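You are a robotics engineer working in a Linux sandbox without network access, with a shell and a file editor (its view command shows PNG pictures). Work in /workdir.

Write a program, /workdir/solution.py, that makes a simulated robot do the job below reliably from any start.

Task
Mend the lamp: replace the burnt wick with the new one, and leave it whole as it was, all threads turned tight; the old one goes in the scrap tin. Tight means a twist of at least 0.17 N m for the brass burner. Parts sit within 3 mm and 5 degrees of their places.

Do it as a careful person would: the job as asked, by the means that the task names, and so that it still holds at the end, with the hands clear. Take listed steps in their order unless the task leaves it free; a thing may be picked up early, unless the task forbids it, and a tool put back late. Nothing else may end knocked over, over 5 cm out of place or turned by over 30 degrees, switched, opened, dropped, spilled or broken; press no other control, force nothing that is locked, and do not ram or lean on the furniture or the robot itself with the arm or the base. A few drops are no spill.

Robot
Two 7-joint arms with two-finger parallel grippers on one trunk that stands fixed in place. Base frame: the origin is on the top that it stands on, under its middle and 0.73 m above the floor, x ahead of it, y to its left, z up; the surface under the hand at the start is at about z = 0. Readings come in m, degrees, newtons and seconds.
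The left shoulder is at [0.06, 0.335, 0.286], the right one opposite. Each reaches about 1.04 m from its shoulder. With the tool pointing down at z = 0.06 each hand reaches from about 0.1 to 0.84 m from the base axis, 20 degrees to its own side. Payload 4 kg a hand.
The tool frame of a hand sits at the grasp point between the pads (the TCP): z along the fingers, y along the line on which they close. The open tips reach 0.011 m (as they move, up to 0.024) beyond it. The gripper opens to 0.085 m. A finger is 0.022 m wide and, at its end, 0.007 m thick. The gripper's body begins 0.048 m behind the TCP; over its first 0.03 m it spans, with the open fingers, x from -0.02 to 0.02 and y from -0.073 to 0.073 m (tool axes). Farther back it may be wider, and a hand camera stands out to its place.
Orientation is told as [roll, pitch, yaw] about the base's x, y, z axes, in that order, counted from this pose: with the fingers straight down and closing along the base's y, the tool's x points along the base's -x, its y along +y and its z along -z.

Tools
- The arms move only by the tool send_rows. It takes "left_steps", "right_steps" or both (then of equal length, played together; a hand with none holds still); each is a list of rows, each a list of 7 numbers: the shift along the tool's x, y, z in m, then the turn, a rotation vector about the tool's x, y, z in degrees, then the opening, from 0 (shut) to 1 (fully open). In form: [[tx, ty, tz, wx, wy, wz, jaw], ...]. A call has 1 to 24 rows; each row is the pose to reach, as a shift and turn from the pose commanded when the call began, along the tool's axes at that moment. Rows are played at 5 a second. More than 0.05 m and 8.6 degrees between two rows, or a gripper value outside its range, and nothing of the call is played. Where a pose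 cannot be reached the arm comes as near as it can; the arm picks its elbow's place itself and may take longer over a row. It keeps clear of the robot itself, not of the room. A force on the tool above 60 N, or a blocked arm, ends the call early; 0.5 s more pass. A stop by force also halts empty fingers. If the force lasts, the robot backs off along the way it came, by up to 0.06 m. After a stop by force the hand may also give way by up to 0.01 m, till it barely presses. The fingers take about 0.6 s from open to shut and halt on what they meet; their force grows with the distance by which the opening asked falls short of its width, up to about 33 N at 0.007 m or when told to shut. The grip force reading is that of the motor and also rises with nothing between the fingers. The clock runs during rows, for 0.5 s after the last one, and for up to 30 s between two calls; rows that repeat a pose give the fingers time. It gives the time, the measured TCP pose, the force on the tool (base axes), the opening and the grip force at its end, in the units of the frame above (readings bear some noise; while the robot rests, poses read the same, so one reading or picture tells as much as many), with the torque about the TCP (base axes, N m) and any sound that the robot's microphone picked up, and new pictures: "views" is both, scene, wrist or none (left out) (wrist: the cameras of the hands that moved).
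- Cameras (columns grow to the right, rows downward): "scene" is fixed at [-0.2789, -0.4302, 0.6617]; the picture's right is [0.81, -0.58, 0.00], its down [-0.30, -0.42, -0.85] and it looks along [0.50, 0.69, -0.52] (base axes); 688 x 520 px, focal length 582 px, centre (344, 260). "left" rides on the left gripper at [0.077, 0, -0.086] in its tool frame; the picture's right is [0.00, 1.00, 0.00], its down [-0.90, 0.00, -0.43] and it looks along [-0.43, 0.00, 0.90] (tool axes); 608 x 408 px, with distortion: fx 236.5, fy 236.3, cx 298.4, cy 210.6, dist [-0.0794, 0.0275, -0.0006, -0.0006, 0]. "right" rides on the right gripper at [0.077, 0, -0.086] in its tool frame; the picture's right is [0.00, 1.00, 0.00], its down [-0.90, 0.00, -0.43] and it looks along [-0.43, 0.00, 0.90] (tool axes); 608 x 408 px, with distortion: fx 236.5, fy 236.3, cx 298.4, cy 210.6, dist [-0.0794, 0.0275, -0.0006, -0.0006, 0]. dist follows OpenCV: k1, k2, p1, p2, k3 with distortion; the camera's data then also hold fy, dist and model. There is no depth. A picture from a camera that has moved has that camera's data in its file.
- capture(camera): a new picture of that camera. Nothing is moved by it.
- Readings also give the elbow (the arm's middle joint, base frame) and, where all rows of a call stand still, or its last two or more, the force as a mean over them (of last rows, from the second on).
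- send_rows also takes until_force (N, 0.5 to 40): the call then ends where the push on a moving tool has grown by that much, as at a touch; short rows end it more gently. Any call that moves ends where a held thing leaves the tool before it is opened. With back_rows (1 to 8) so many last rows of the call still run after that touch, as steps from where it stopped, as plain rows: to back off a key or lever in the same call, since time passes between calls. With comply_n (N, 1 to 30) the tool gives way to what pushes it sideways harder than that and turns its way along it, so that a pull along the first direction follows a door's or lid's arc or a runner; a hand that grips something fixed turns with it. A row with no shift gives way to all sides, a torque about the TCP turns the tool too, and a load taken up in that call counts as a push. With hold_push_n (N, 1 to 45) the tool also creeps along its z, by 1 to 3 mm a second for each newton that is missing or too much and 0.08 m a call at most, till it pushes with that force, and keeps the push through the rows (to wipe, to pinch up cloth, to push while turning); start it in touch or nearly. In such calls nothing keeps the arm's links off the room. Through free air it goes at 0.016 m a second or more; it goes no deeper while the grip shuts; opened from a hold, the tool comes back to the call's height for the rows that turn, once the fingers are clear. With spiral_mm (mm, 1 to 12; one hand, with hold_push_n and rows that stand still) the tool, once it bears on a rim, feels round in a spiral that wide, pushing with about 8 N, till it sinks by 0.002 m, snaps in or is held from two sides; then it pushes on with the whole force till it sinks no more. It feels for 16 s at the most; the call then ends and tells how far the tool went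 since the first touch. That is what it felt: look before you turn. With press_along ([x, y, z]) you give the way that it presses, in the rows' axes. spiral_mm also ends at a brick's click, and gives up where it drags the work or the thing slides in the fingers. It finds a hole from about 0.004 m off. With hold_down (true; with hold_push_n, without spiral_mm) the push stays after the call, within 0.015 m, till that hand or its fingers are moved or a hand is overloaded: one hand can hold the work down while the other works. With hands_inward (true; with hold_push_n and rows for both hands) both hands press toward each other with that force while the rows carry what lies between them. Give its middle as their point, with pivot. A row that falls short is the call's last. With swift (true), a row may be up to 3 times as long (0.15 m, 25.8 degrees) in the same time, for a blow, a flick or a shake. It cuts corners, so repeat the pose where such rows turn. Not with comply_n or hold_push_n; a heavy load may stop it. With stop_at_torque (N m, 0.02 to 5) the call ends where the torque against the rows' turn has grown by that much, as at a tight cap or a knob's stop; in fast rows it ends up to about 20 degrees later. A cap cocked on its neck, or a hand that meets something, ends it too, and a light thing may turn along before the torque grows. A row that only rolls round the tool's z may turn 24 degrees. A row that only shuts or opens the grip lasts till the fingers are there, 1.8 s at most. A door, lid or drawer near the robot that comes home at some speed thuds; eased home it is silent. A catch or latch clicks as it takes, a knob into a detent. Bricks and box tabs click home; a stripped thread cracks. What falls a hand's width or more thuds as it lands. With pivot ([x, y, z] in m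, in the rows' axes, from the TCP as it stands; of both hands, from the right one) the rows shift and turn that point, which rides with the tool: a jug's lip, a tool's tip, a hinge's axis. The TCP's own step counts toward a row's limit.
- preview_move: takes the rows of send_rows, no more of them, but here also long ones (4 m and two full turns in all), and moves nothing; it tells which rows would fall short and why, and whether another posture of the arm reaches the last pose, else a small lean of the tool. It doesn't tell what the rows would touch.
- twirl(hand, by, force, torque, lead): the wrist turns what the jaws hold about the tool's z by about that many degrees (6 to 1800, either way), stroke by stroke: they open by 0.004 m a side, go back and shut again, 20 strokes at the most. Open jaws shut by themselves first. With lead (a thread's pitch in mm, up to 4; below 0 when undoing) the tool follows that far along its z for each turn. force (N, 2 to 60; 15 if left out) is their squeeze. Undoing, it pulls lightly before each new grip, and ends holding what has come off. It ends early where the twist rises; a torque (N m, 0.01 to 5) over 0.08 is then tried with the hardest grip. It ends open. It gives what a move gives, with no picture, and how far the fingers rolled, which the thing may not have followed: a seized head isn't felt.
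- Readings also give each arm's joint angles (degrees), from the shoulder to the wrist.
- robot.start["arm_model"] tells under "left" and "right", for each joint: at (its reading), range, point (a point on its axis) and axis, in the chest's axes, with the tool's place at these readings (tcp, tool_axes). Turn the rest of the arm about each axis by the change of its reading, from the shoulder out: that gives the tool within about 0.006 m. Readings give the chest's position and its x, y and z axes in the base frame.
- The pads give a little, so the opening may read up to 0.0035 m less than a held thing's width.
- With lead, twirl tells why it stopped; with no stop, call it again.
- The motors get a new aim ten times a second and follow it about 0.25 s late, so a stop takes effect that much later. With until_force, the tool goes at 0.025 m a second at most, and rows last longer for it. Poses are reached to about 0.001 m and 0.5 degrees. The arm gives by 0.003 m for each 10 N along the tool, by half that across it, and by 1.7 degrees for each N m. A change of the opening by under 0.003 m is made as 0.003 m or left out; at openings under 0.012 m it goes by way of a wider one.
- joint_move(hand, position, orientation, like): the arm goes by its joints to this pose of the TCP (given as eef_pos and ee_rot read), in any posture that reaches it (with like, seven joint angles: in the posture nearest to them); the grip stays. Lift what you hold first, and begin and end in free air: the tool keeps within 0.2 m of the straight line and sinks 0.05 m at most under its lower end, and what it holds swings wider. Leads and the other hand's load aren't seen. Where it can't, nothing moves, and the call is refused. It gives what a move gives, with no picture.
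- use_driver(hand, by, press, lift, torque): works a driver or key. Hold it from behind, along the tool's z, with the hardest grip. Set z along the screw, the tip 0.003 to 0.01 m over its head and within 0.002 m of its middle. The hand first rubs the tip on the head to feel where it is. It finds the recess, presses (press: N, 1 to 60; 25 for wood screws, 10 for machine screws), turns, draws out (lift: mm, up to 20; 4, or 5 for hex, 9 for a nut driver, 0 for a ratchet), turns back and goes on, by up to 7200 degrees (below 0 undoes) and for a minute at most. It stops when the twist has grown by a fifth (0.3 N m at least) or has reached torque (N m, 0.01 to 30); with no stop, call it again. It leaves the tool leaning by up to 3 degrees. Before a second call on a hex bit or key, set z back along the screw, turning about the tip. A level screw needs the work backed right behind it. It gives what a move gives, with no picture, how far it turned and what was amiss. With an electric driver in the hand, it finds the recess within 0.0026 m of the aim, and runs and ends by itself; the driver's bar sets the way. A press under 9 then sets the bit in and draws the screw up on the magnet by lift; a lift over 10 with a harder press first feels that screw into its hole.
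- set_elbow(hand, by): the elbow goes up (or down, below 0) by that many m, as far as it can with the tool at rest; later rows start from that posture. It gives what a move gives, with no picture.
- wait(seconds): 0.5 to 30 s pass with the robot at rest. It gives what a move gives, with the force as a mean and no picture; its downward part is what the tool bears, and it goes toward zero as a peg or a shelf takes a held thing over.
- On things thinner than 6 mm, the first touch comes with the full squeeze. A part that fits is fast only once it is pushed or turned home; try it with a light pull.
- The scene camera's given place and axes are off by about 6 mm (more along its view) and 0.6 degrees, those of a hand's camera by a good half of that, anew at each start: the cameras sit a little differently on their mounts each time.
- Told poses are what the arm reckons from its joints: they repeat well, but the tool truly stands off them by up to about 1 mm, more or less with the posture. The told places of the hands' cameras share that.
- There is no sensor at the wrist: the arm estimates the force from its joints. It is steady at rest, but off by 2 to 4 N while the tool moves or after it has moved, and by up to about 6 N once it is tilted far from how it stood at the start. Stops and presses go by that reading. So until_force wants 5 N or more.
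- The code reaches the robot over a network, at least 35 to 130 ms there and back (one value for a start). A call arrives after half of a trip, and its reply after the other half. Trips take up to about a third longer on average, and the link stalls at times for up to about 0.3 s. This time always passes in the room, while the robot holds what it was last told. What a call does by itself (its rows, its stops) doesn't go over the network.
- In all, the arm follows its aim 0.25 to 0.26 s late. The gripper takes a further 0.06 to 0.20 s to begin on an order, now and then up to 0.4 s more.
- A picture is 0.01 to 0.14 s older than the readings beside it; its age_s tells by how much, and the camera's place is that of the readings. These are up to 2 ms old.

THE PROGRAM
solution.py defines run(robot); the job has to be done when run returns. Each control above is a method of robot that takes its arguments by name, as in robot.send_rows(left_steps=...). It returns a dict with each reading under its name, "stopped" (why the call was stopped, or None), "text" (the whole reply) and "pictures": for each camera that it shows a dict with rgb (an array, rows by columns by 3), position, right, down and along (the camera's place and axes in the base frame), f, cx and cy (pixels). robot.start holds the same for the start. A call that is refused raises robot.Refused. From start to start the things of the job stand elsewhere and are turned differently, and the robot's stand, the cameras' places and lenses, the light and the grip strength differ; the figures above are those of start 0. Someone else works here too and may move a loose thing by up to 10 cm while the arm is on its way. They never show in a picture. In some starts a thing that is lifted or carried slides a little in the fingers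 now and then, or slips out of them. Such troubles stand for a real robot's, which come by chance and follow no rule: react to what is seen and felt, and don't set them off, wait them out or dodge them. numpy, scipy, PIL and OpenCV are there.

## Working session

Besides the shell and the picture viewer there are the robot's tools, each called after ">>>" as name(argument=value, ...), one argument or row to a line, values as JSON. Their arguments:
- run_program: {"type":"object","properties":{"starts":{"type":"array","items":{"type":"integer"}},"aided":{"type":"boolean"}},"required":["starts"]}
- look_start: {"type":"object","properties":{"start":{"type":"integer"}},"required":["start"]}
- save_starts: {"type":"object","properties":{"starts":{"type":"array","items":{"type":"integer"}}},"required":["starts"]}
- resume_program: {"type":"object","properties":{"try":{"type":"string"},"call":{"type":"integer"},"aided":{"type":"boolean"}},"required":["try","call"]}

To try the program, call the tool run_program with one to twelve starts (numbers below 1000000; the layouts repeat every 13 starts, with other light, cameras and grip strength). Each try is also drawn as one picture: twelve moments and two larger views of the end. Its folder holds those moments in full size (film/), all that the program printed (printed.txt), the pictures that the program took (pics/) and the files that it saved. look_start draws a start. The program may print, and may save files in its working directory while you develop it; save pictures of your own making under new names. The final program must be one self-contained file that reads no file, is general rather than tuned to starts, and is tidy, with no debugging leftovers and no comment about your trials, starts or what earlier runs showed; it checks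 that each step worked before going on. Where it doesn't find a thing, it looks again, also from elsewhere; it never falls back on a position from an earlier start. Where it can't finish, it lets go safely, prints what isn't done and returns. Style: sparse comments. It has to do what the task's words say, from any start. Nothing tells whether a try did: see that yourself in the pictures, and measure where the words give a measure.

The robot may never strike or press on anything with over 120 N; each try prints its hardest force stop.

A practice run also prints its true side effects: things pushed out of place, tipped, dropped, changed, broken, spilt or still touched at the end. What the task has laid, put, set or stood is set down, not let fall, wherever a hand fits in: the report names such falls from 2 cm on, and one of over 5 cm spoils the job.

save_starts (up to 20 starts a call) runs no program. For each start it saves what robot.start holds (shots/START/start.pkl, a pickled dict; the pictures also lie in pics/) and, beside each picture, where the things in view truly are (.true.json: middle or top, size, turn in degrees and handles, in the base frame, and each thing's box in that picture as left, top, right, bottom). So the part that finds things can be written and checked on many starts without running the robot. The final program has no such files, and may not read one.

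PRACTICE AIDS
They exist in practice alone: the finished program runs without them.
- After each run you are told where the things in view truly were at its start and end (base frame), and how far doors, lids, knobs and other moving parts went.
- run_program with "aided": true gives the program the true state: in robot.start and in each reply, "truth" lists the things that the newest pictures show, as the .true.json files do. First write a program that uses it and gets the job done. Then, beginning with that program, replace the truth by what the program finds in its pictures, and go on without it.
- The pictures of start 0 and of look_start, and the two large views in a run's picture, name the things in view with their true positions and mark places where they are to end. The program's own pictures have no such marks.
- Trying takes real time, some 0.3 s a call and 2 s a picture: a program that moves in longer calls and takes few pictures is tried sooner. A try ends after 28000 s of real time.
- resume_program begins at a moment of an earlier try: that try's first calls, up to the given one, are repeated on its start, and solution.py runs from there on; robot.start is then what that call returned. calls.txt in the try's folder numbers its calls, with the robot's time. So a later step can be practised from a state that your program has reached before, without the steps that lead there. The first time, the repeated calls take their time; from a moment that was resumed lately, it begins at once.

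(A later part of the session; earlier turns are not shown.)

View /workdir/tmp/a.png

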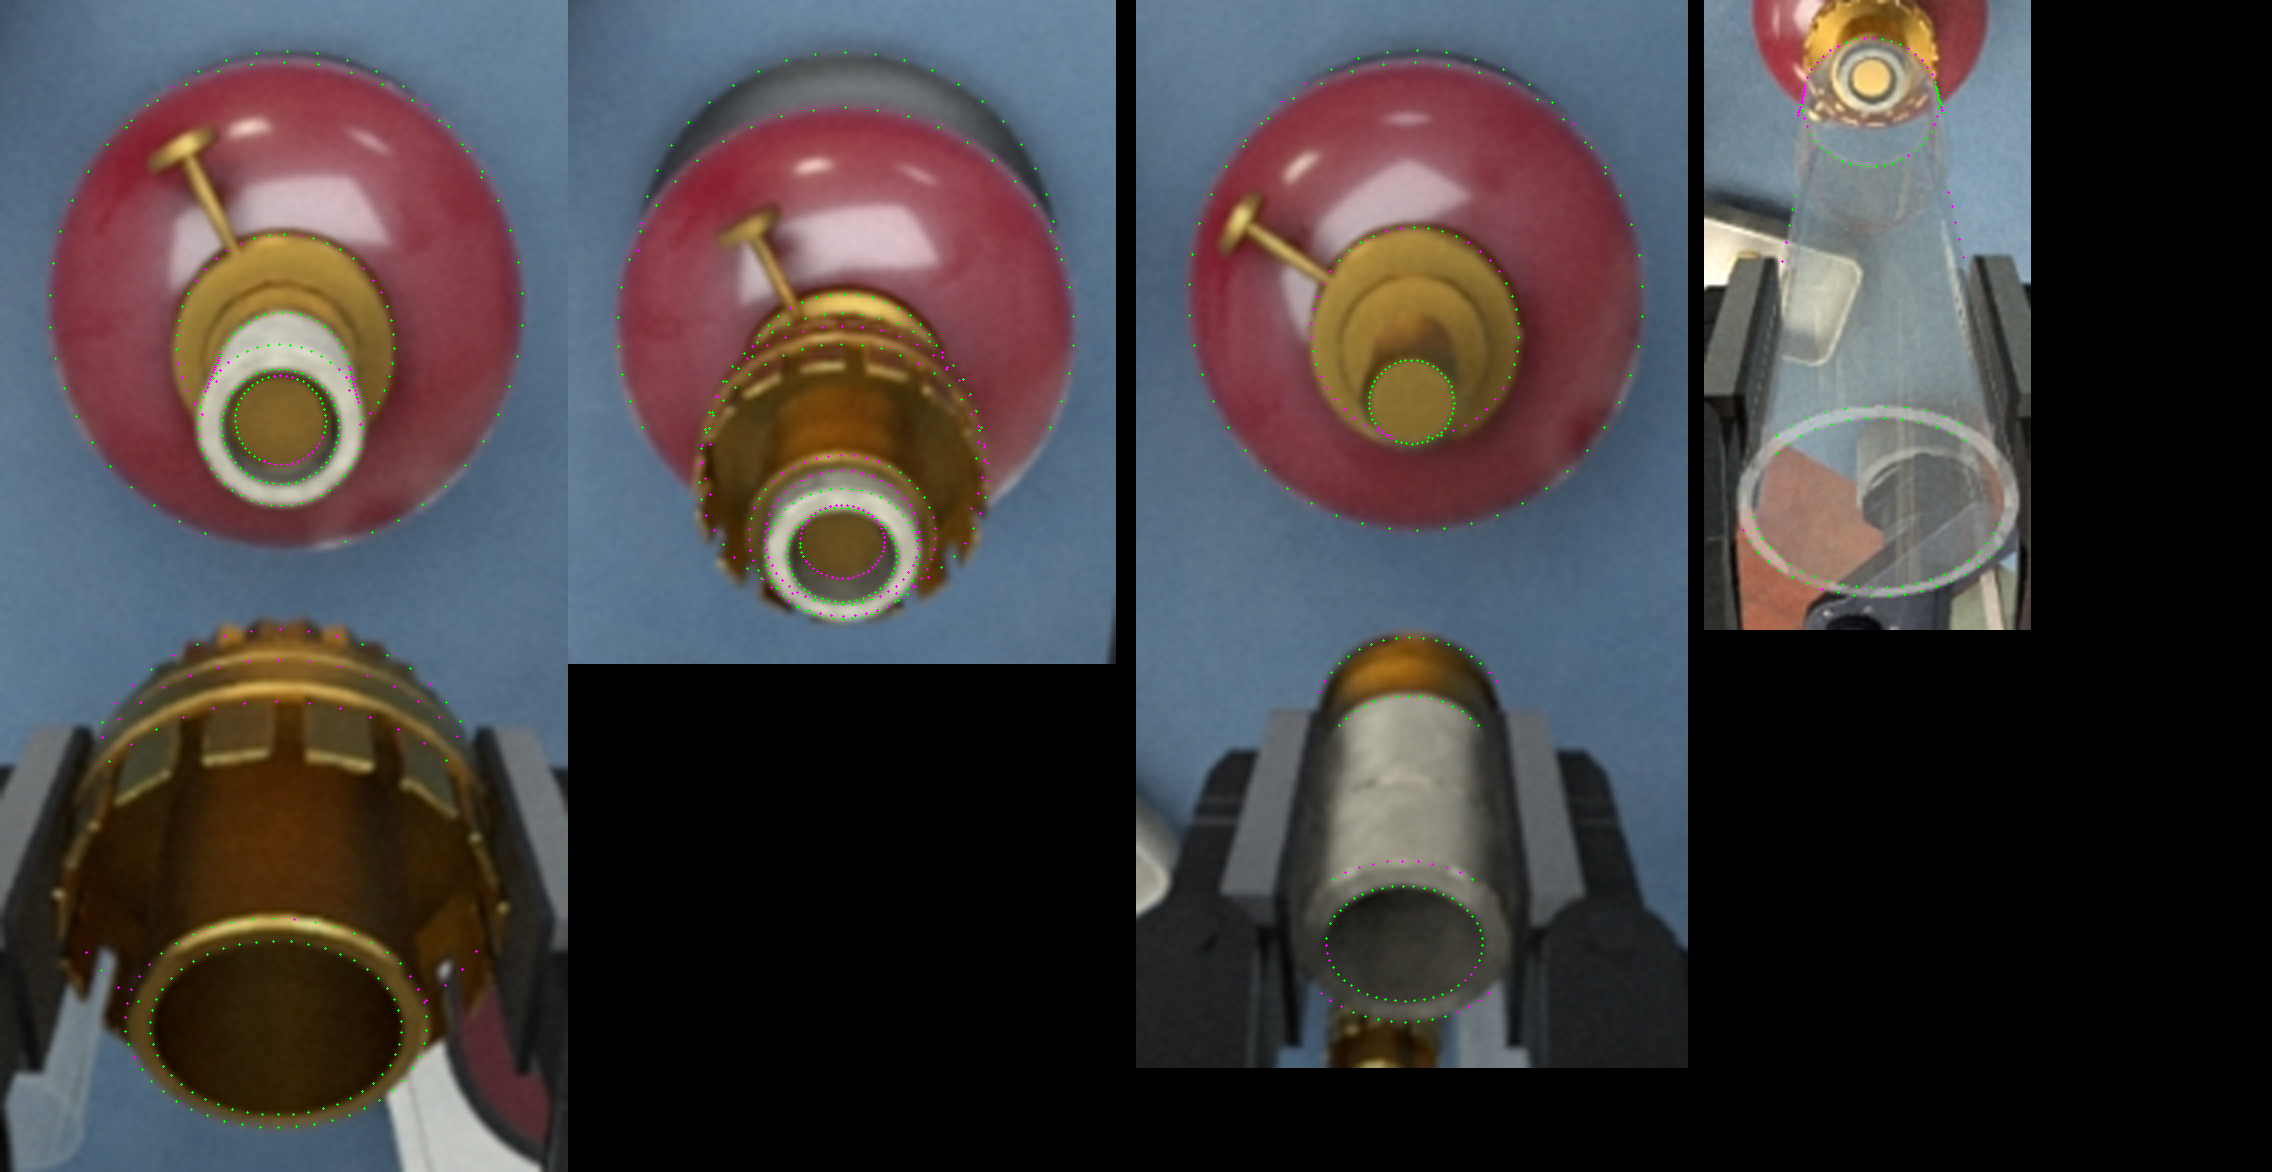

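```bash
cd /workdir && ls && wc -l src/*.py && cat src/a_head.py src/b_shapes.py src/c_view.py
```

```text
build.py
dev
lib0.py
mont.py
pics
runs
shots
solution.py
src
start0
tmp
   61 src/a_head.py
  104 src/b_shapes.py
  224 src/c_view.py
  124 src/d_find.py
  205 src/e_plan.py
  119 src/f_hands.py
  122 src/g_scene.py
  487 src/h_job.py
 1446 total
"""Mend the oil lamp: chimney and burner off, wicks swapped, burner and chimney on."""
from dataclasses import dataclass, replace
from functools import cached_property

import cv2
import numpy as np
from scipy import ndimage
from scipy.linalg import block_diag
from scipy.spatial.transform import Rotation

X, Y, Z = np.eye(3)
DOWN = np.diag([-1.0, 1.0, -1.0])
FULL_GAP = 0.085


class Trouble(Exception):
    """A step did not work; the job looks again and carries on from what it finds."""


class GiveUp(Exception):
    """The job cannot be finished."""


def unit(v):
    return v / np.maximum(np.linalg.norm(v, axis=-1, keepdims=True), 1e-12)


def turn(vectors):
    return Rotation.from_rotvec(np.reshape(vectors, (-1, 3))).as_matrix().reshape(*np.shape(vectors), 3)


def upright_tool(yaw):
    return turn(np.multiply.outer(yaw, Z)) @ DOWN


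def at_height(points, z):
    return points * (X + Y) + np.multiply.outer(z, Z)


def apart(a, b):
    """The distance as seen from above."""
    return np.linalg.norm((a - b)[..., :2], axis=-1)


def rotation_between(a, b):
    """Rotation vectors, in the base frame, that take the axes a to the axes b."""
    product = b @ np.swapaxes(a, -1, -2)
    return Rotation.from_matrix(product.reshape(-1, 3, 3)).as_rotvec().reshape(*product.shape[:-2], 3)


def righting(axis):
    """The least rotation that stands this axis up."""
    return turn(unit(np.cross(axis, Z)) * np.arccos(np.clip(axis[2], -1, 1)))


def frame_along(axis):
    """Columns: two directions across the axis, then the axis."""
    first = unit(np.cross(Y if abs(axis[1]) < 0.9 else X, axis))
    return np.column_stack([first, np.cross(axis, first), axis])


# ---------------------------------------------------------------- the things

@dataclass(frozen=True, eq=False)
class Shape:
    """A solid of revolution, in m from its foot.

    spots: (colour, height, aside, above), places in its picture, mirrored about the axis.
    edges: (kind, measures, shade), where the shade falls off outward across the edge.
    solids: (bottom, top, radius) of cylinders that hide what lies behind them.
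    seat, meets: the height of its foot on the lamp, and where the close fit begins.
    hold, lying_hold, width: where the fingers take it, and their gap then.
    """
    name: str
    height: float
    radius: float
    spots: tuple
    edges: tuple = ()
    solids: tuple = ()
    seat: float = 0.0
    meets: float = 0.0
    hold: float = 0.0
    lying_hold: float = 0.0
    width: float = 0.0


@dataclass(frozen=True)
class Body:
    shape: Shape
    foot: np.ndarray
    axis: np.ndarray

    def point(self, height):
        return self.foot + height * self.axis

    @property
    def middle(self):
        return self.point(self.shape.height / 2)

    @property
    def top(self):
        return self.point(self.shape.height)

    @property
    def stands(self):
        return self.axis[2] > 0.7


def wick(name, cloth, tip, edges):
    spots = ((tip, 0.046, 0.0095, 0), (tip, 0.04, 0.005, 0), (cloth, 0.026, 0.006, -0.003),
             ("brass", 0.004, 0.004, -0.008), ("brass", 0.003, 0.009, -0.005), ("table", 0.012, 0.021, 0),
             ("table", 0.038, 0.02, 0), ("table", 0, 0.008, -0.021), ("table", 0.046, 0.008, 0.019))
    return Shape(name, 0.046, 0.014, spots, (*edges, ("rim", (0.0024, 0.0141), "brass")), ((0.0, 0.0455, 0.011),),
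                 seat=0.120, meets=0.162, hold=0.036, lying_hold=0.03, width=0.0225)


NEW_WICK = wick("new wick", "pale", "pale", (
    ("rim", (0.046, 0.01146), "light"), ("rim", (0.046, 0.0082), "dark"),
    ("side", (0.015, 0.044, 0.0115, 0.0115), "grey"), ("rim", (0.0139, 0.0115), "blue")))
OLD_WICK = wick("old wick", "thing", "dark", (
    ("rim", (0.046, 0.0115), "dark"), ("rim", (0.0466, 0.00835), "dark"),
    ("side", (0.035, 0.045, 0.0114, 0.0114), "dark"), ("rim", (0.0332, 0.0115), "dark")))
BURNER = Shape(
    "burner", 0.046, 0.0255,
    spots=(("brass", 0.018, 0.019, 0), ("brass", 0.014, 0.008, -0.014), ("brass", 0.032, 0.009, 0),
           ("brass", 0.046, 0.0125, 0), ("table", 0.018, 0.035, 0), ("table", 0, 0.015, -0.031),
           ("table", 0.046, 0.018, 0.026)),
    edges=(("rim", (0.046, 0.0144), "brass"), ("rim", (0.0463, 0.01195), "dark"), ("rim", (0.0105, 0.0253), "shadow"),
           ("rim", (0.0184, 0.0255), "light"), ("rim", (0.0264, 0.025), "any")),
    solids=((0.0, 0.012, 0.0195), (0.012, 0.026, 0.024), (0.026, 0.0455, 0.0137)),
    seat=0.112, meets=0.137, hold=0.026, lying_hold=0.02, width=0.0507)
CHIMNEY = Shape(
    "chimney", 0.150, 0.0215,
    spots=(*(("glass", height, 0.009, 0) for height in (0.005, 0.04, 0.075, 0.11, 0.145)),
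           *(("clear", height, 0.03, 0) for height in (0.01, 0.075, 0.14)),
           ("clear", 0, 0.008, -0.03), ("clear", 0.15, 0.008, 0.026)),
    edges=(("rim", (0.150, 0.0178), "warm"), ("rim", (0.150, 0.0159), "cool"), ("rim", (0.001, 0.0214), "warm"),
           ("side", (0.07, 0.145, 0.0176, 0.0176), "warm"), ("side", (0.002, 0.025, 0.0211, 0.0212), "warm")),
    seat=0.128, meets=0.139, hold=0.127, lying_hold=0.115, width=0.0353)
LAMP = Shape(
    "lamp", 0.162, 0.064,
    spots=(("red", 0.069, 0.047, 0), ("red", 0.069, 0.036, -0.025), ("red", 0.069, 0.012, -0.038),
           ("red", 0.069, 0.043, 0.015), ("brass", 0.112, 0.016, -0.006), ("table", 0.069, 0.066, 0.015),
           ("table", 0.069, 0.05, 0.045), ("table", 0, 0.073, -0.02), ("table", 0, 0.035, -0.068)),
    edges=(("rim", (0.003, 0.064), "shadow"), ("ball", (0.0688, 0.0549, 0.0293), "red"),
           ("rim", (0.1014, 0.022), "light"), ("rim", (0.162, 0.0065), "light")),
    solids=((0.060, 0.078, 0.0535), (0.050, 0.088, 0.044), (0.088, 0.1115, 0.018), (0.112, 0.160, 0.007)))
TIN = Shape("tin", 0.026, 0.072, spots=(("pale", 0.013, 0.02, 0.02), ("pale", 0.013, 0.02, -0.02), ("table", 0, 0.09, 0)))
MENDED = [NEW_WICK, BURNER, CHIMNEY]
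THREAD_LEAD, THREAD_RISE, TIN_FLOOR = 0.0015, 0.003, 0.004


def stacked(parts):
    """The lamp with these parts on it, and the edges that can be trusted then."""
    edges, solids = list(LAMP.edges), list(LAMP.solids)
    for part in parts:
        solids += [(bottom + part.seat, min(top + part.seat, 0.161), radius) for bottom, top, radius in part.solids]
        if part is not BURNER and (part is CHIMNEY or CHIMNEY not in parts):
            for kind, measures, shade in part.edges:
                heights = 2 if kind == "side" else 1
                if measures[0] > 0.01:
                    edges.append((kind, (*np.add(measures[:heights], part.seat), *measures[heights:]), shade))
    return replace(LAMP, edges=tuple(edges), solids=tuple(solids))


# ---------------------------------------------------------------- pictures

SHADES = {"light": (0.33, 0.34, 0.33), "dark": (-0.33, -0.34, -0.33), "red": (0.8, -0.8, 0.0),
          "brass": (0.4, 0.4, -0.8), "blue": (0.0, 0.0, 1.0), "warm": (1.0, 0.0, 0.0), "cool": (-1.0, 0.0, 0.0),
          "grey": (0.8, 0.0, -0.8), "shadow": (0.0, 0.0, -1.0)}


def sample(image, uv):
    flat = uv.reshape(-1, 2).astype(np.float32)
    count = len(flat)
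    flat = np.resize(flat, (count // 1024 + 1, 1024, 2))
    values = cv2.remap(image, flat, None, cv2.INTER_LINEAR, borderMode=cv2.BORDER_REPLICATE)
    return values.reshape(-1, *image.shape[2:])[:count].reshape(uv.shape[:-1] + image.shape[2:])


def ramp(values, zero, one):
    return np.clip((values - zero) / (one - zero), 0, 1)


def tip_reach(gap):
    return 0.011 + 0.013 * (1.0 - min(gap / FULL_GAP, 1.0) ** 2.5)


class Mount:
    """Where a hand's camera is told to sit on the tool, how it sits off that (shift, turn), and how well this is known."""
    SPREAD = np.array([0.0035] * 3 + [0.006] * 3)

    def __init__(self, picture, tool_position, tool_axes):
        self.place = (picture["position"] - tool_position) @ tool_axes
        self.axes = tool_axes.T @ np.array([picture["right"], picture["down"], picture["along"]], float).T
        self.offset, self.certainty, self.checks = np.zeros(6), np.eye(6), 0


class View:
    """A picture of a hand's camera."""

    def __init__(self, picture, tool_position, tool_axes, gap, mount):
        self.image = cv2.GaussianBlur(picture["rgb"].astype(np.float32), (0, 0), 0.6)
        self.told_centre, self.told_axes = tool_position + tool_axes @ mount.place, tool_axes @ mount.axes
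        self.focal = np.array([picture["f"], picture.get("fy", picture["f"])])
        self.middle = np.array([picture["cx"], picture["cy"]])
        self.dist = np.array(picture.get("dist", np.zeros(5)), float)
        self.tool_position, self.tool_axes, self.mount = tool_position, tool_axes, mount
        self.open = self._beside_fingers(gap)

    @cached_property
    def colours(self):
        """How well each pixel goes with each kind of surface, judged against the table's blue."""
        red, green, blue = np.moveaxis(np.log(self.image + 6), -1, 0)
        bright = (red + green + blue) / 3
        plain = (blue - red > 0.15) & (blue > green) & (self.open > 0)
        tint = np.median((blue - red)[plain]) if plain.any() else 0.4
        bright -= np.median(bright[plain] if plain.any() else bright)
        cool = (blue - red) / tint
        around = cv2.medianBlur(np.clip(cool * 100, 0, 255).astype(np.uint8), 61) / np.float32(100)
        table = ramp(cool, 0.35, 0.6) * ramp(bright, -1.1, -0.7)
        glass = ramp(around - cool, 0.06, 0.18) * ramp(cool, -0.1, 0.15)
        return {"table": table, "thing": 1 - table, "glass": glass, "clear": table * (1 - glass),
                "red": ramp(red - green, 0.25, 0.5) * ramp(blue - green, -0.15, -0.03),
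                "brass": ramp(green - blue, 0.2, 0.4) * ramp(red - green, -0.05, 0.05) * ramp(red + blue - 2 * green, 0.25, 0.1),
                "floor": ramp(red - green, 0.22, 0.35) * ramp(green - blue, 0.05, 0.12) * ramp(red + blue - 2 * green, 0.05, 0.15),
                "pale": ramp(cool, 0.55, 0.3) * ramp(cool, -1.1, -0.7) * ramp(bright, -1.0, -0.6),
                "dark": ramp(bright, -0.4, -0.8) * ramp(np.abs(cool), 0.8, 0.5)}

    @property
    def centre(self):
        return self.told_centre + self.told_axes @ self.mount.offset[:3]

    def project(self, points):
        local = (points - self.centre) @ (self.told_axes @ turn(self.mount.offset[3:]))
        depth = np.maximum(local[..., 2], 1e-3)
        x, y = np.clip(local[..., 0] / depth, -3, 3), np.clip(local[..., 1] / depth, -3, 3)
        k1, k2, p1, p2, k3 = self.dist
        rr = x * x + y * y
        scale = 1 + rr * (k1 + rr * (k2 + rr * k3))
        bent = np.stack([x * scale + 2 * p1 * x * y + p2 * (rr + 2 * x * x),
                         y * scale + 2 * p2 * x * y + p1 * (rr + 2 * y * y)], -1)
        return bent * self.focal + self.middle

    def shows(self, uv):
        return sample(self.open, uv) > 0.5

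    def _beside_fingers(self, gap):
        mask = np.ones(self.image.shape[:2], np.float32)
        mask[:3], mask[round(0.88 * len(mask)):], mask[:, :3], mask[:, -3:] = 0, 0, 0, 0
        half, tip = gap / 2, tip_reach(gap)
        pad = [(0.011, y, z) for y in (half, half + 0.008) for z in (tip - 0.001, tip - 0.038)]
        pad.append((0.007, half + 0.018, tip - 0.02))
        links = [(0.015, half + 0.002, tip - 0.041), (0.014, half + 0.034, tip - 0.038), (0.014, 0.074, -0.07),
                 (0.02, 0.008, -0.08), (0.02, 0.04, -0.085)]
        for part in (pad, links):
            for side in (1, -1):
                corners = np.array([(s * x, side * y, z) for x, y, z in part for s in (1, -1)])
                uv = self.project(self.tool_position + corners @ self.tool_axes.T)
                cv2.fillConvexPoly(mask, cv2.convexHull(np.clip(uv, -3000, 3000).astype(np.int32)), 0.0)
        return cv2.erode(mask, np.ones((3, 3), np.uint8))


def edge_points(kind, measures, eye):
    """Points of one edge as seen from the eye, with their tangents and outward directions (body frame)."""
    angle = np.arange(48) * np.pi / 24
    ring = np.stack([np.cos(angle), np.sin(angle), 0 * angle], -1)
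    if kind == "rim":
        return ring * measures[1] + measures[0] * Z, np.cross(Z, ring), ring
    if kind == "ball":
        middle, scale = measures[0] * Z, np.array([measures[1], measures[1], measures[2]])
        sight = (eye - middle) / scale
        across = ring @ frame_along(unit(sight)).T
        inverse = 1 / (sight @ sight)
        points = middle + scale * (sight * inverse + np.sqrt(1 - inverse) * across)
        return points, scale * np.cross(unit(sight), across), scale * across
    z0, z1, r0, r1 = measures
    slope = (r1 - r0) / (z1 - z0)
    facing = (r0 + slope * (eye[2] - z0)) / max(np.hypot(eye[0], eye[1]), 1e-6)
    angle = np.arctan2(eye[1], eye[0]) + np.arccos(np.clip(facing, -1, 1)) * np.repeat([1, -1], 12)
    ring = np.stack([np.cos(angle), np.sin(angle), 0 * angle], -1)
    z = np.tile(np.linspace(z0, z1, 12), 2)[:, None]
    points = ring * (r0 + slope * (z - z0)) + z * Z
    keep = np.full(24, abs(facing) < 0.9)
    return points[keep], (Z + slope * ring)[keep], ring[keep]


def hidden(points, eye, bodies):
    result = np.zeros(points.shape[:-1], bool)
    for body in bodies:
        frame = frame_along(body.axis)
        start = (points - body.foot) @ frame
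        way = (eye - points) @ frame
        rise = np.where(np.abs(way[..., 2]) < 1e-9, 1e-9, way[..., 2])
        nearest = -np.sum(start[..., :2] * way[..., :2], -1) / (np.sum(way[..., :2] ** 2, -1) + 1e-12)
        for bottom, top, radius in body.shape.solids:
            a, b = (bottom - start[..., 2]) / rise, (top - start[..., 2]) / rise
            low, high = np.maximum(np.minimum(a, b), 0), np.minimum(np.maximum(a, b), 1)
            t = np.minimum(np.maximum(nearest, low), high)
            result |= (low < high) & (np.linalg.norm(start[..., :2] + t[..., None] * way[..., :2], axis=-1) < radius)
    return result


def trace(view, body, edge, others, reach):
    """Looks across one edge of the body. Gives its visible points, picture normals, found places and strengths."""
    kind, measures, shade = edge
    frame = frame_along(body.axis)
    points, tangents, outward = (v @ frame.T for v in edge_points(kind, measures, (view.centre - body.foot) @ frame))
    points = points + body.foot
    uv = view.project(points)
    normals = unit(view.project(points + 1e-4 * unit(tangents)) - uv)[:, ::-1] * [1, -1]
    normals *= np.sign(np.sum(normals * (view.project(points + 1e-4 * unit(outward)) - uv), -1))[:, None]
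    seen = view.shows(uv + 2 * normals) & view.shows(uv - 2 * normals)
    seen &= ~hidden(points + 0.001 * unit(outward), view.centre, [body, *others])
    points, uv, normals = points[seen], uv[seen], normals[seen]
    steps = np.arange(-reach - 1.0, reach + 1.01, 0.5)
    colours = sample(view.image, uv[:, None] + steps[:, None] * normals[:, None])
    drop = colours[:, :-2] - colours[:, 2:]
    drop = np.linalg.norm(drop, axis=-1) / np.sqrt(3) if shade == "any" else drop @ SHADES[shade]
    left, mid, right = drop[:, :-2], drop[:, 1:-1], drop[:, 2:]
    merit = np.where((mid >= left) & (mid > right) & (mid > 0), np.sqrt(np.abs(mid)), 0.0)
    merit = merit * np.exp(-(steps[2:-2] / reach) ** 2)
    rows, best = np.arange(len(uv)), np.argmax(merit, 1)
    a, b, c = left[rows, best], mid[rows, best], right[rows, best]
    offset = steps[2:-2][best] + 0.25 * (a - c) / np.minimum(a - 2 * b + c, -1e-6)
    strength = np.where(merit[rows, best] > 0, b, 0.0)
    return points, normals, np.sum(uv * normals, -1) + np.where(strength > 0, offset, 0.0), strength


def moved(body, twist):
    """The body shifted by twist[:3] and turned by twist[3:] about its middle."""
    axis = turn(twist[3:]) @ body.axis
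    return replace(body, foot=body.middle + twist[:3] - body.shape.height / 2 * axis, axis=axis)


def shift(direction, spread):
    return np.concatenate([direction * spread, np.zeros(3)])


def swing(direction, spread):
    return np.concatenate([np.zeros(3), direction * spread])


SUPPORT = 0.45
ON_TABLE = (shift(X, 0.02), shift(Y, 0.02))
STANDING = (*ON_TABLE, shift(Z, 0.0004), swing(X, 0.005), swing(Y, 0.005))
LYING = (*ON_TABLE, shift(Z, 0.001), swing(X, 0.04), swing(Y, 0.04), swing(Z, 0.2))


def fit(views, body, freedoms=STANDING, others=(), reaches=(8, 8, 6, 4, 3, 2, 2), calibrate=False):
    """Lays the body's edges on the pictures. Gives the body and the share of its edges that were found."""
    basis, mount = np.array(freedoms), views[0].mount
    count, start, offset = len(basis), body, mount.offset
    prior = block_diag(np.eye(count), mount.certainty) if calibrate else np.eye(count)
    state = np.zeros(len(prior))
    for reach in reaches:
        traces = [[np.concatenate(column) for column in
                   zip(*(trace(view, body, edge, others, reach) for edge in body.shape.edges))] for view in views]
        found, strength = (np.concatenate([t[k] for t in traces]) for k in (2, 3))
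        if len(found) < 30:
            mount.offset = offset
            return start, 0.0

        def predict(change):
            twist = change[:count] @ basis
            if calibrate:
                mount.offset = offset + (state + change)[count:] * Mount.SPREAD
            places = [t[0] + twist[:3] + np.cross(twist[3:], t[0] - body.middle) for t in traces]
            return np.concatenate([np.sum(view.project(p) * t[1], -1) for view, p, t in zip(views, places, traces)])

        now = predict(np.zeros(len(state)))
        slopes = np.column_stack([(predict(step) - now) / 1e-3 for step in 1e-3 * np.eye(len(state))])
        change = np.zeros(len(state))
        for scale in (reach / 2, reach / 4, reach / 4):
            error = found - now - slopes @ change
            weight = 0.5 * np.minimum(strength / 10, 1) ** 2 / (1 + (error / scale) ** 2) ** 2
            square = (slopes.T * weight) @ slopes + prior
            change = np.linalg.solve(square, (slopes.T * weight) @ (found - now) - prior @ state)
        support = np.mean((np.abs(found - predict(change)) < 1.0) & (strength > 2.5))
        state = state + change
        body = moved(start, state[:count] @ basis)
    if calibrate and support > SUPPORT:
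        mount.certainty = np.linalg.inv(np.linalg.inv(square)[count:, count:])
        mount.checks += 1
    else:
        mount.offset = offset
    return body, support
```

```bash
cd /workdir && cat src/d_find.py src/e_plan.py
```

```text
# ---------------------------------------------------------------- finding things

AREA = np.array([(-0.3, -0.6, 0.0), (0.66, 0.6, 0.0)])
TIN_SPOTS = [(colour, x * i, y * j) for i in (1, -1) for j in (1, -1) for colour, x, y in (
    ("pale", 0.05, 0.035), ("pale", 0.052, 0.01), ("pale", 0.02, 0.037), ("pale", 0.01, 0.01),
    ("table", 0.073, 0.025), ("table", 0.015, 0.058), ("table", 0.045, 0.058))]


def grid(low, high, step):
    return np.stack(np.meshgrid(*(np.arange(a, b + step / 2, step) for a, b in zip(low, high)), indexing="ij"), -1)


def round_spots(shape, axis):
    """Colours of a shape's spots, and a function that places them for middles and an eye."""
    spots = [(colour, height, side * aside, above) for colour, height, aside, above in shape.spots for side in (1, -1)]
    measures = np.array([spot[1:] for spot in spots]) - (shape.height / 2, 0, 0)

    def places(middles, eye):
        sight = unit(middles - eye)
        aside = unit(np.cross(sight, axis))
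        return middles[:, None] + measures @ np.stack([axis + 0 * aside, aside, np.cross(aside, sight)], 1)

    return [spot[0] for spot in spots], places


def tin_spots(heading):
    offsets = np.array([(x, y, 0) for _, x, y in TIN_SPOTS]) @ turn(heading * Z).T
    return [spot[0] for spot in TIN_SPOTS], lambda middles, eye: middles[:, None] + offsets


def likeness(view, spots, middles):
    """For each middle: how well the picture shows the thing there, and how much bare table it shows instead."""
    colours, places = spots
    uv = view.project(places(middles, view.centre))
    shown = view.shows(uv)
    inner = np.array([colour not in ("table", "clear") for colour in colours])
    match = np.stack([sample(view.colours[colour], uv[:, k]) for k, colour in enumerate(colours)], 1) * shown
    bare = sample(view.colours["clear"], uv[:, inner]) * shown[:, inner]
    return match[:, inner].mean(1) ** 2 * (0.2 + 0.8 * match[:, ~inner].mean(1)), bare.mean(1)


def search(views, options, middles, allowed):
    """For each set of spots the score and place of the best middle, judged by the two pictures that show it best."""
    scores, doubts = np.zeros((2, len(views), *allowed.shape))
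    worth = np.zeros(scores.shape, bool)
    for k, view in enumerate(views):
        uv = view.project(middles)
        doubts[k] = view.shows(uv) * sample(view.colours["clear"], uv)
        worth[k] = view.shows(uv) & (sample(cv2.erode(view.colours["clear"], np.ones((5, 5))), uv) < 0.5)
    worth &= allowed & (ndimage.minimum_filter(doubts * ~worth, (1, 3, 3)).max(0) < 0.9)
    for spots in options:
        for k, view in enumerate(views):
            scores[k][worth[k]], doubts[k][worth[k]] = likeness(view, spots, middles[worth[k]])
        total = np.sort(ndimage.maximum_filter(scores, (1, 3, 3)), 0)[-2:].mean(0) + 0.05 * scores.mean(0)
        total *= allowed * ramp(ndimage.minimum_filter(doubts, (1, 3, 3)).max(0), 0.9, 0.6)
        best = np.unravel_index(np.argmax(total), total.shape)
        yield total[best], middles[best]


class Ground:
    """What the pictures show of the table top and of the space above it."""
    CORNER, FAR, CELL = np.array([-0.4, -0.7, 0.0]), np.array([0.75, 0.7, 0.36]), 0.01

    def __init__(self):
        self.points = grid(self.CORNER, self.FAR, self.CELL)
        self.empty, self.covered = np.zeros((2, *self.points.shape[:3]), bool)
        self.top = np.zeros(self.points.shape[:2], bool)
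        self.room, self.margin = np.ones(self.empty.shape), np.zeros(self.top.shape)

    def add(self, view):
        uv = view.project(self.points)
        shown = view.shows(uv)
        table = shown & (sample(view.colours["table"], uv) > 0.6)
        self.top |= table[..., 0]
        self.empty |= table | shown & (sample(cv2.medianBlur(view.colours["floor"], 5), uv) > 0.5)
        self.covered |= shown

    def settle(self, posts):
        """Works out the distances to all that is neither one of these posts nor the robot."""
        full = self.covered & (self.points[..., 2] < 0.29)
        for x, y, radius, height in posts:
            distance = apart(self.points[:, :, 0], np.array([x, y, 0]))
            self.empty |= (distance < radius + 0.03)[..., None] & (self.points[..., 2] < height + 0.06)
            self.top |= distance < radius + 0.02
        for rod in (*MAST, *PEDESTALS.values()):
            self.empty |= rod_distance(self.points, rod) < 0.035
        lumps, _ = ndimage.label(ndimage.binary_opening(full & ~self.empty, np.ones((2, 2, 2))))
        full = (lumps > 0) & np.isin(lumps, lumps[..., :3])
        self.room = ndimage.distance_transform_edt(~full) * self.CELL
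        self.margin = ndimage.distance_transform_edt(np.pad(self.top, 1))[1:-1, 1:-1] * self.CELL

    def cells(self, points):
        index = np.rint((points - self.CORNER) / self.CELL).astype(int)
        return tuple(np.moveaxis(np.clip(index, 0, np.array(self.empty.shape) - 1), -1, 0))

    def distance(self, points):
        return self.room[self.cells(points)] + np.maximum(points[..., 2] - self.FAR[2], 0)

    def free_radius(self, points):
        return self.margin[self.cells(points)[:2]]

    def over_table(self, points):
        """Whether table was seen round these places."""
        return ndimage.uniform_filter(self.top.astype(float), 17)[self.cells(points)[:2]] > 0.25


def find(views, ground, shape, avoid, near=None, lying=False):
    """The score and place of the likeliest such thing on the table. avoid: (place, radius) of where it is not."""
    height = shape.radius * 0.95 if lying else shape.height / 2
    low, high = AREA if near is None else (near - 0.14, near + 0.14)
    middles = grid(at_height(low, height), at_height(high, height), min(shape.radius / 4.5, 0.005))[:, :, 0]
    allowed = ground.over_table(middles)
    for place, radius in (*avoid, *((np.array(rod[0]), rod[2]) for rod in (MAST[0], *PEDESTALS.values()))):
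        allowed &= apart(middles, place) > radius
    if shape is TIN:
        options = [(tin_spots(heading), Z) for heading in np.arange(12) * np.pi / 12]
    else:
        axes = turn(np.outer(np.arange(24) * np.pi / 12, Z)) @ X if lying else [Z]
        options = [(round_spots(shape, axis), axis) for axis in axes]
    results = search(views, [spots for spots, _ in options], middles, allowed)
    (score, middle), (_, axis) = max(zip(results, options), key=lambda pair: pair[0][0])
    return score, Body(shape, middle - shape.height / 2 * axis, axis)


# ---------------------------------------------------------------- arms and routes

SIDES = ("left", "right")
PARKED = np.radians([-8, -15, 0, 65, 0, 105, 0])
TRAVEL, OVER_LAMP, OVER_TABLE, LOOK_BACK = 0.36, 0.187, 0.06, 0.042
MAST = (((0.0, 0.0, 0.0), (0.0, 0.0, 0.02), 0.052), ((0.0, 0.0, 0.04), (0.0, 0.0, 0.08), 0.04),
        *(((-0.1, y, 0.107), (0.053, y, 0.107), 0.012) for y in (-0.02, 0.0, 0.02)),
        ((0.0, 0.0, 0.12), (-0.15, 0.0, 0.75), 0.022), ((-0.14, 0.0, 0.72), (-0.14, 0.0, 0.85), 0.09))
PEDESTALS = {side: ((0.06, y, 0.0), (0.06, y, 0.286), 0.055) for side, y in zip(SIDES, (0.33, -0.33))}
HAND_BALLS = np.array([(0, 0.052, -0.048, 0.022), (0, -0.052, -0.048, 0.022), (0, 0.048, -0.078, 0.025),
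                       (0, -0.048, -0.078, 0.025), (0, 0, -0.085, 0.04), (0, 0, -0.135, 0.046),
                       (0.08, 0, -0.098, 0.026), (0.055, 0.025, -0.165, 0.028), (0.055, -0.025, -0.165, 0.028),
                       (0, 0, -0.19, 0.047), (0, 0, -0.25, 0.047), (0, 0, -0.31, 0.052)])


def rod_distance(points, rod):
    a, b = np.array(rod[0]), np.array(rod[1])
    t = np.clip((points - a) @ (b - a) / ((b - a) @ (b - a)), 0, 1)
    return np.linalg.norm(points - a - t[..., None] * (b - a), axis=-1) - rod[2]


class Kinematics:
    def __init__(self, model, chest, chest_axes):
        self.zero = np.radians(model["at"])
        self.limits = np.radians(model["range"])
        self.points = chest + np.array(model["point"]) @ chest_axes
        self.axes = unit(np.array(model["axis"]) @ chest_axes)
        self.tcp = chest + np.array(model["tcp"]) @ chest_axes
        self.tool = Rotation.from_matrix((np.array(model["tool_axes"]) @ chest_axes).T).as_matrix()

    def chain(self, q):
        rotation = np.broadcast_to(np.eye(3), (len(q), 3, 3))
        offset = np.zeros((len(q), 3))
        points, axes = [], []
        for j, (point, axis) in enumerate(zip(self.points, self.axes)):
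            points.append(rotation @ point + offset)
            axes.append(rotation @ axis)
            angle = (q[:, j] - self.zero[j])[:, None, None]
            cross = np.cross(np.eye(3), axis)
            rotation = rotation @ (np.eye(3) + np.sin(angle) * cross + (1 - np.cos(angle)) * (cross @ cross))
            offset = points[-1] - rotation @ point
        return np.stack(points, 1), np.stack(axes, 1), rotation @ self.tcp + offset, rotation @ self.tool

    def reach(self, q, position, tool, rounds):
        """Least joint motion toward the poses, as the arm itself moves. Gives joints and what is missing."""
        for count in range(rounds + 1):
            points, axes, tcp, now = self.chain(q)
            error = np.concatenate([position - tcp, 0.3 * rotation_between(now, tool)], -1)
            if count == rounds:
                return q, np.linalg.norm(error, axis=-1)
            slopes = np.concatenate([np.cross(axes, tcp[:, None] - points), 0.3 * axes], -1)
            square = np.swapaxes(slopes, 1, 2) @ slopes + 1e-4 * np.eye(6)
            step = (slopes @ np.linalg.solve(square, error[..., None]))[..., 0]
            step /= np.maximum(np.abs(step).max(-1, keepdims=True) / 0.5, 1)
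            q = np.clip(q + step, *self.limits.T)

    def postures(self, position, tool):
        """Joint angles with several elbow places for each pose, and the index of the pose."""
        swivels = np.radians([-90, -60, -30, 0, 30, 60, 90])
        index = np.repeat(np.arange(len(position)), len(swivels))
        position, tool, swivel = position[index], tool[index], np.resize(swivels, len(index))
        q = np.tile(np.radians([0, 20, 0, 80, 0, 80, 0]), (len(index), 1))
        wrist = position - 0.31 * tool[..., 2] - self.points[1]
        q[:, 0] = (np.arctan2(wrist[:, 1], wrist[:, 0]) + 0.6 * swivel) * self.axes[0, 2]
        q[:, 2] = swivel * self.axes[0, 2]
        q[:, 1] += 0.4 * np.abs(swivel)
        _, axes, _, now = self.chain(q)
        q[:, 6] = np.clip(np.arctan2(np.sum(np.cross(now[..., 0], tool[..., 0]) * axes[:, 6], -1),
                                     np.sum(now[..., 0] * tool[..., 0], -1)), -2.8, 2.8)
        q, missing = self.reach(q, position, tool, 25)
        return q[missing < 0.001], index[missing < 0.001]

    def balls(self, q, gap):
        """Spheres that cover the fingers, the hand and the arm, in that order."""
        points, _, tcp, tool = self.chain(q)
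        fingers = [(0, s * (gap / 2 + y), z, r) for s in (1, -1) for y, z, r in ((0.003, 0.008, 0.012), (0.01, -0.015, 0.015))]
        local = np.vstack([fingers, HAND_BALLS])
        centres = [tcp[:, None] + local[:, :3] @ np.swapaxes(tool, 1, 2)]
        for a, b, shares in ((5, 3, (0.25, 0.5, 0.75, 1.0)), (3, 1, (0.2, 0.4, 0.6))):
            centres.append(points[:, [a]] + np.array(shares)[:, None] * (points[:, [b]] - points[:, [a]]))
        return np.concatenate(centres, 1), np.concatenate([local[:, 3], [0.045, 0.045, 0.05, 0.06, 0.05, 0.045, 0.045]]), tcp, tool


@dataclass
class Room:
    """What an arm has to keep clear of: posts (x, y, radius, top), rods (its own pedestal first) and the rest."""
    posts: list
    rods: list
    ground: Ground

    def distance(self, centres, tcp, width=0.0):
        """Posts right under the hand are the ones it works on, and do not count."""
        result = self.ground.distance(centres) - width
        for x, y, radius, top in self.posts:
            out, up = np.hypot(centres[..., 0] - x, centres[..., 1] - y) - radius - width, centres[..., 2] - top
            distance = np.where((out > 0) & (up > 0), np.hypot(out, up), np.maximum(out, up))
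            distance[np.hypot(tcp[:, 0] - x, tcp[:, 1] - y) < 0.012] = 1.0
            result = np.minimum(result, distance)
        return result


def lack(clearance, wanted):
    return np.maximum(1 - clearance / wanted, 0) ** 2


def posture_cost(arm, room, q, gap, load=None):
    """0 for an easy posture with room to spare, 1 and more where it touches or jams.

    The arm keeps near the robot where the cameras have not looked for walls and shelves.
    load: the held part's foot in the tool's frame, and its radius.
    """
    centres, radii, tcp, tool = arm.balls(q, gap)
    table = (centres[:, 4:, 2] - radii[4:]).min(1)
    robot = np.min([(rod_distance(centres, rod) - radii).min(1) for rod in room.rods[1:]], 0)
    robot = np.minimum(robot, (rod_distance(centres, room.rods[0]) - radii)[:, :-7].min(1))
    things = (room.distance(centres, tcp) - radii).min(1)
    if load is not None:
        foot = tcp + (tool @ load[0][..., None])[..., 0]
        things = np.minimum(things, 1.6 * room.distance(foot[:, None], tcp, load[1])[:, 0])
        robot = np.minimum(robot, np.min([rod_distance(foot, rod) for rod in room.rods], 0) - load[1])
    joints = np.minimum(q - arm.limits[:, 0], arm.limits[:, 1] - q).min(1)
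    x, y, z = np.moveaxis(centres, -1, 0)
    ahead = np.where(z + radii > 0.68, 0.44, 0.58)
    unseen = np.min([ahead - x - radii, x - radii + 0.18, 0.52 - np.abs(y) - radii], (0, 2))
    return (1.5 * lack(things, 0.03) + lack(table, 0.02) + lack(robot - 0.005, 0.04) + 0.5 * lack(joints, 0.3)
            + lack(unseen, 0.04) + 3 * np.maximum(0.45 - z[:, -4], 0))


def route_cost(arm, room, q, positions, tools, gap, load=None):
    """Follows routes (candidate, stop, ...) from the joints q. Gives each one's worst cost and last joints."""
    worst = np.zeros(len(q))
    for k in range(1, positions.shape[1]):
        way, rotation = positions[:, k] - positions[:, k - 1], rotation_between(tools[:, k - 1], tools[:, k])
        count = int(max(np.linalg.norm(way, axis=1).max() / 0.05, np.linalg.norm(rotation, axis=1).max() / 0.35)) + 1
        for share in np.arange(1, count + 1) / count:
            q, missing = arm.reach(q, positions[:, k - 1] + share * way, turn(share * rotation) @ tools[:, k - 1], 2)
            worst = np.maximum(worst, posture_cost(arm, room, q, gap, load) + np.maximum(missing - 0.001, 0) * 300)
    return worst, q


def swing_cost(arm, room, start, q):
    """The cost of going by the joints from start to each of q."""
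    shares = np.linspace(0.1, 1.0, 10)[:, None, None]
    between = (start + shares * (q - start)).reshape(-1, 7)
    return posture_cost(arm, room, between, FULL_GAP).reshape(len(shares), -1).max(0)


def pairs(*counts):
    return [index.ravel() for index in np.indices(counts)]


def grips(part, body, pitches):
    """Tool axes and TCP places that hold the part, and what speaks against each."""
    if body.stands:
        yaw, pitch = pairs(24, len(pitches))
        pitch = np.radians(pitches)[pitch]
        tools = righting(body.axis).T @ upright_tool(yaw * np.pi / 12) @ turn(np.outer(pitch, Y))
        return tools, np.tile(body.point(part.hold), (len(tools), 1)), 0.5 * np.abs(pitch)
    leans = np.radians([0, 20, -20] if part is OLD_WICK else [20, 28, 36, 44])
    flip, lean = pairs(2, len(leans))
    lean, along = leans[lean], unit(at_height(body.axis, 0))
    tools = turn(np.outer(lean, np.cross(Z, along))) @ upright_tool(np.arctan2(along[1], along[0]) + flip * np.pi)
    centre = body.point(part.lying_hold)
    low = tip_reach(part.width) * np.cos(lean) + 0.011 * np.abs(np.sin(lean)) + 0.002
    back = np.maximum(low - centre[2], 0) / np.cos(lean)
    return tools, centre - back[:, None] * tools[..., 2], 0.3 * np.abs(lean - leans.mean())


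def approach(body, tcps, tools):
    """The stops on the way down to grips: high above, just clear of the part, and round it."""
    clear = max(body.top[2], body.middle[2] + body.shape.radius) + 0.04
    hover = tcps - tools[..., 2] * ((tcps[:, 2] - clear) / tools[:, 2, 2])[:, None]
    return np.stack([at_height(hover, TRAVEL), hover, tcps], 1)


def carries(body, tcps, tools, ends, from_lamp, goal):
    """Routes that take the held body to one of the bodies in ends.

    Gives for each its grip's index, its end's index, its stops, their tool axes and what speaks against it.
    """
    yaws = np.radians([0, 40, -40, 85, -85, 135, -135])
    detours = np.array([(0, 0), (0.08, 0), (-0.08, 0), (0.17, 0), (-0.17, 0), (0, 1)])
    grip, end, yaw, detour = pairs(len(tcps), len(ends), len(yaws), len(detours))
    start, (aside, high) = tcps[grip], detours[detour].T
    change = turn(np.outer(yaws[yaw], Z)) @ (righting(body.axis) if ends[0].stands else np.eye(3))
    last = np.array([e.middle for e in ends])[end] + (change @ (start - body.middle)[..., None])[..., 0]
    last_tool = change @ tools[grip]
    hang = np.linalg.norm(start - body.foot, axis=1)
    up = np.tile(Z, (len(grip), 1)) if from_lamp else -tools[grip, :, 2]
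    first = start + up * ((hang + (OVER_LAMP if from_lamp else OVER_TABLE) - start[:, 2]) / up[:, 2]).clip(0)[:, None]
    hover = at_height(last, hang + (OVER_LAMP if goal is LAMP else OVER_TABLE))
    before = hover - bool(goal) * LOOK_BACK * unit(at_height(last_tool[..., 0], 0))
    via = (first + before) / 2 + aside[:, None] * unit(np.cross(Z, before - first))
    via[:, 2] += high * (hang + OVER_LAMP - via[:, 2])

    def shoulder(point):
        return point + np.minimum(apart(via, point) / 2, 0.08)[:, None] * unit(at_height(via - point, 0))

    stops = np.stack([start, first, shoulder(first), via, shoulder(before), before, hover, last, at_height(last, TRAVEL)], 1)
    shares = np.array([0, 0, 0.15, 0.5, 0.85, 1, 1, 1, 1])
    axes = turn(shares[:, None] * rotation_between(tools[grip], last_tool)[:, None]) @ tools[grip][:, None]
    length = np.linalg.norm(np.diff(stops[:, 1:6], axis=1), axis=2).sum(1)
    return grip, end, stops, axes, 0.5 * length + 0.03 * np.abs(yaws[yaw]) + 0.05 * high
```

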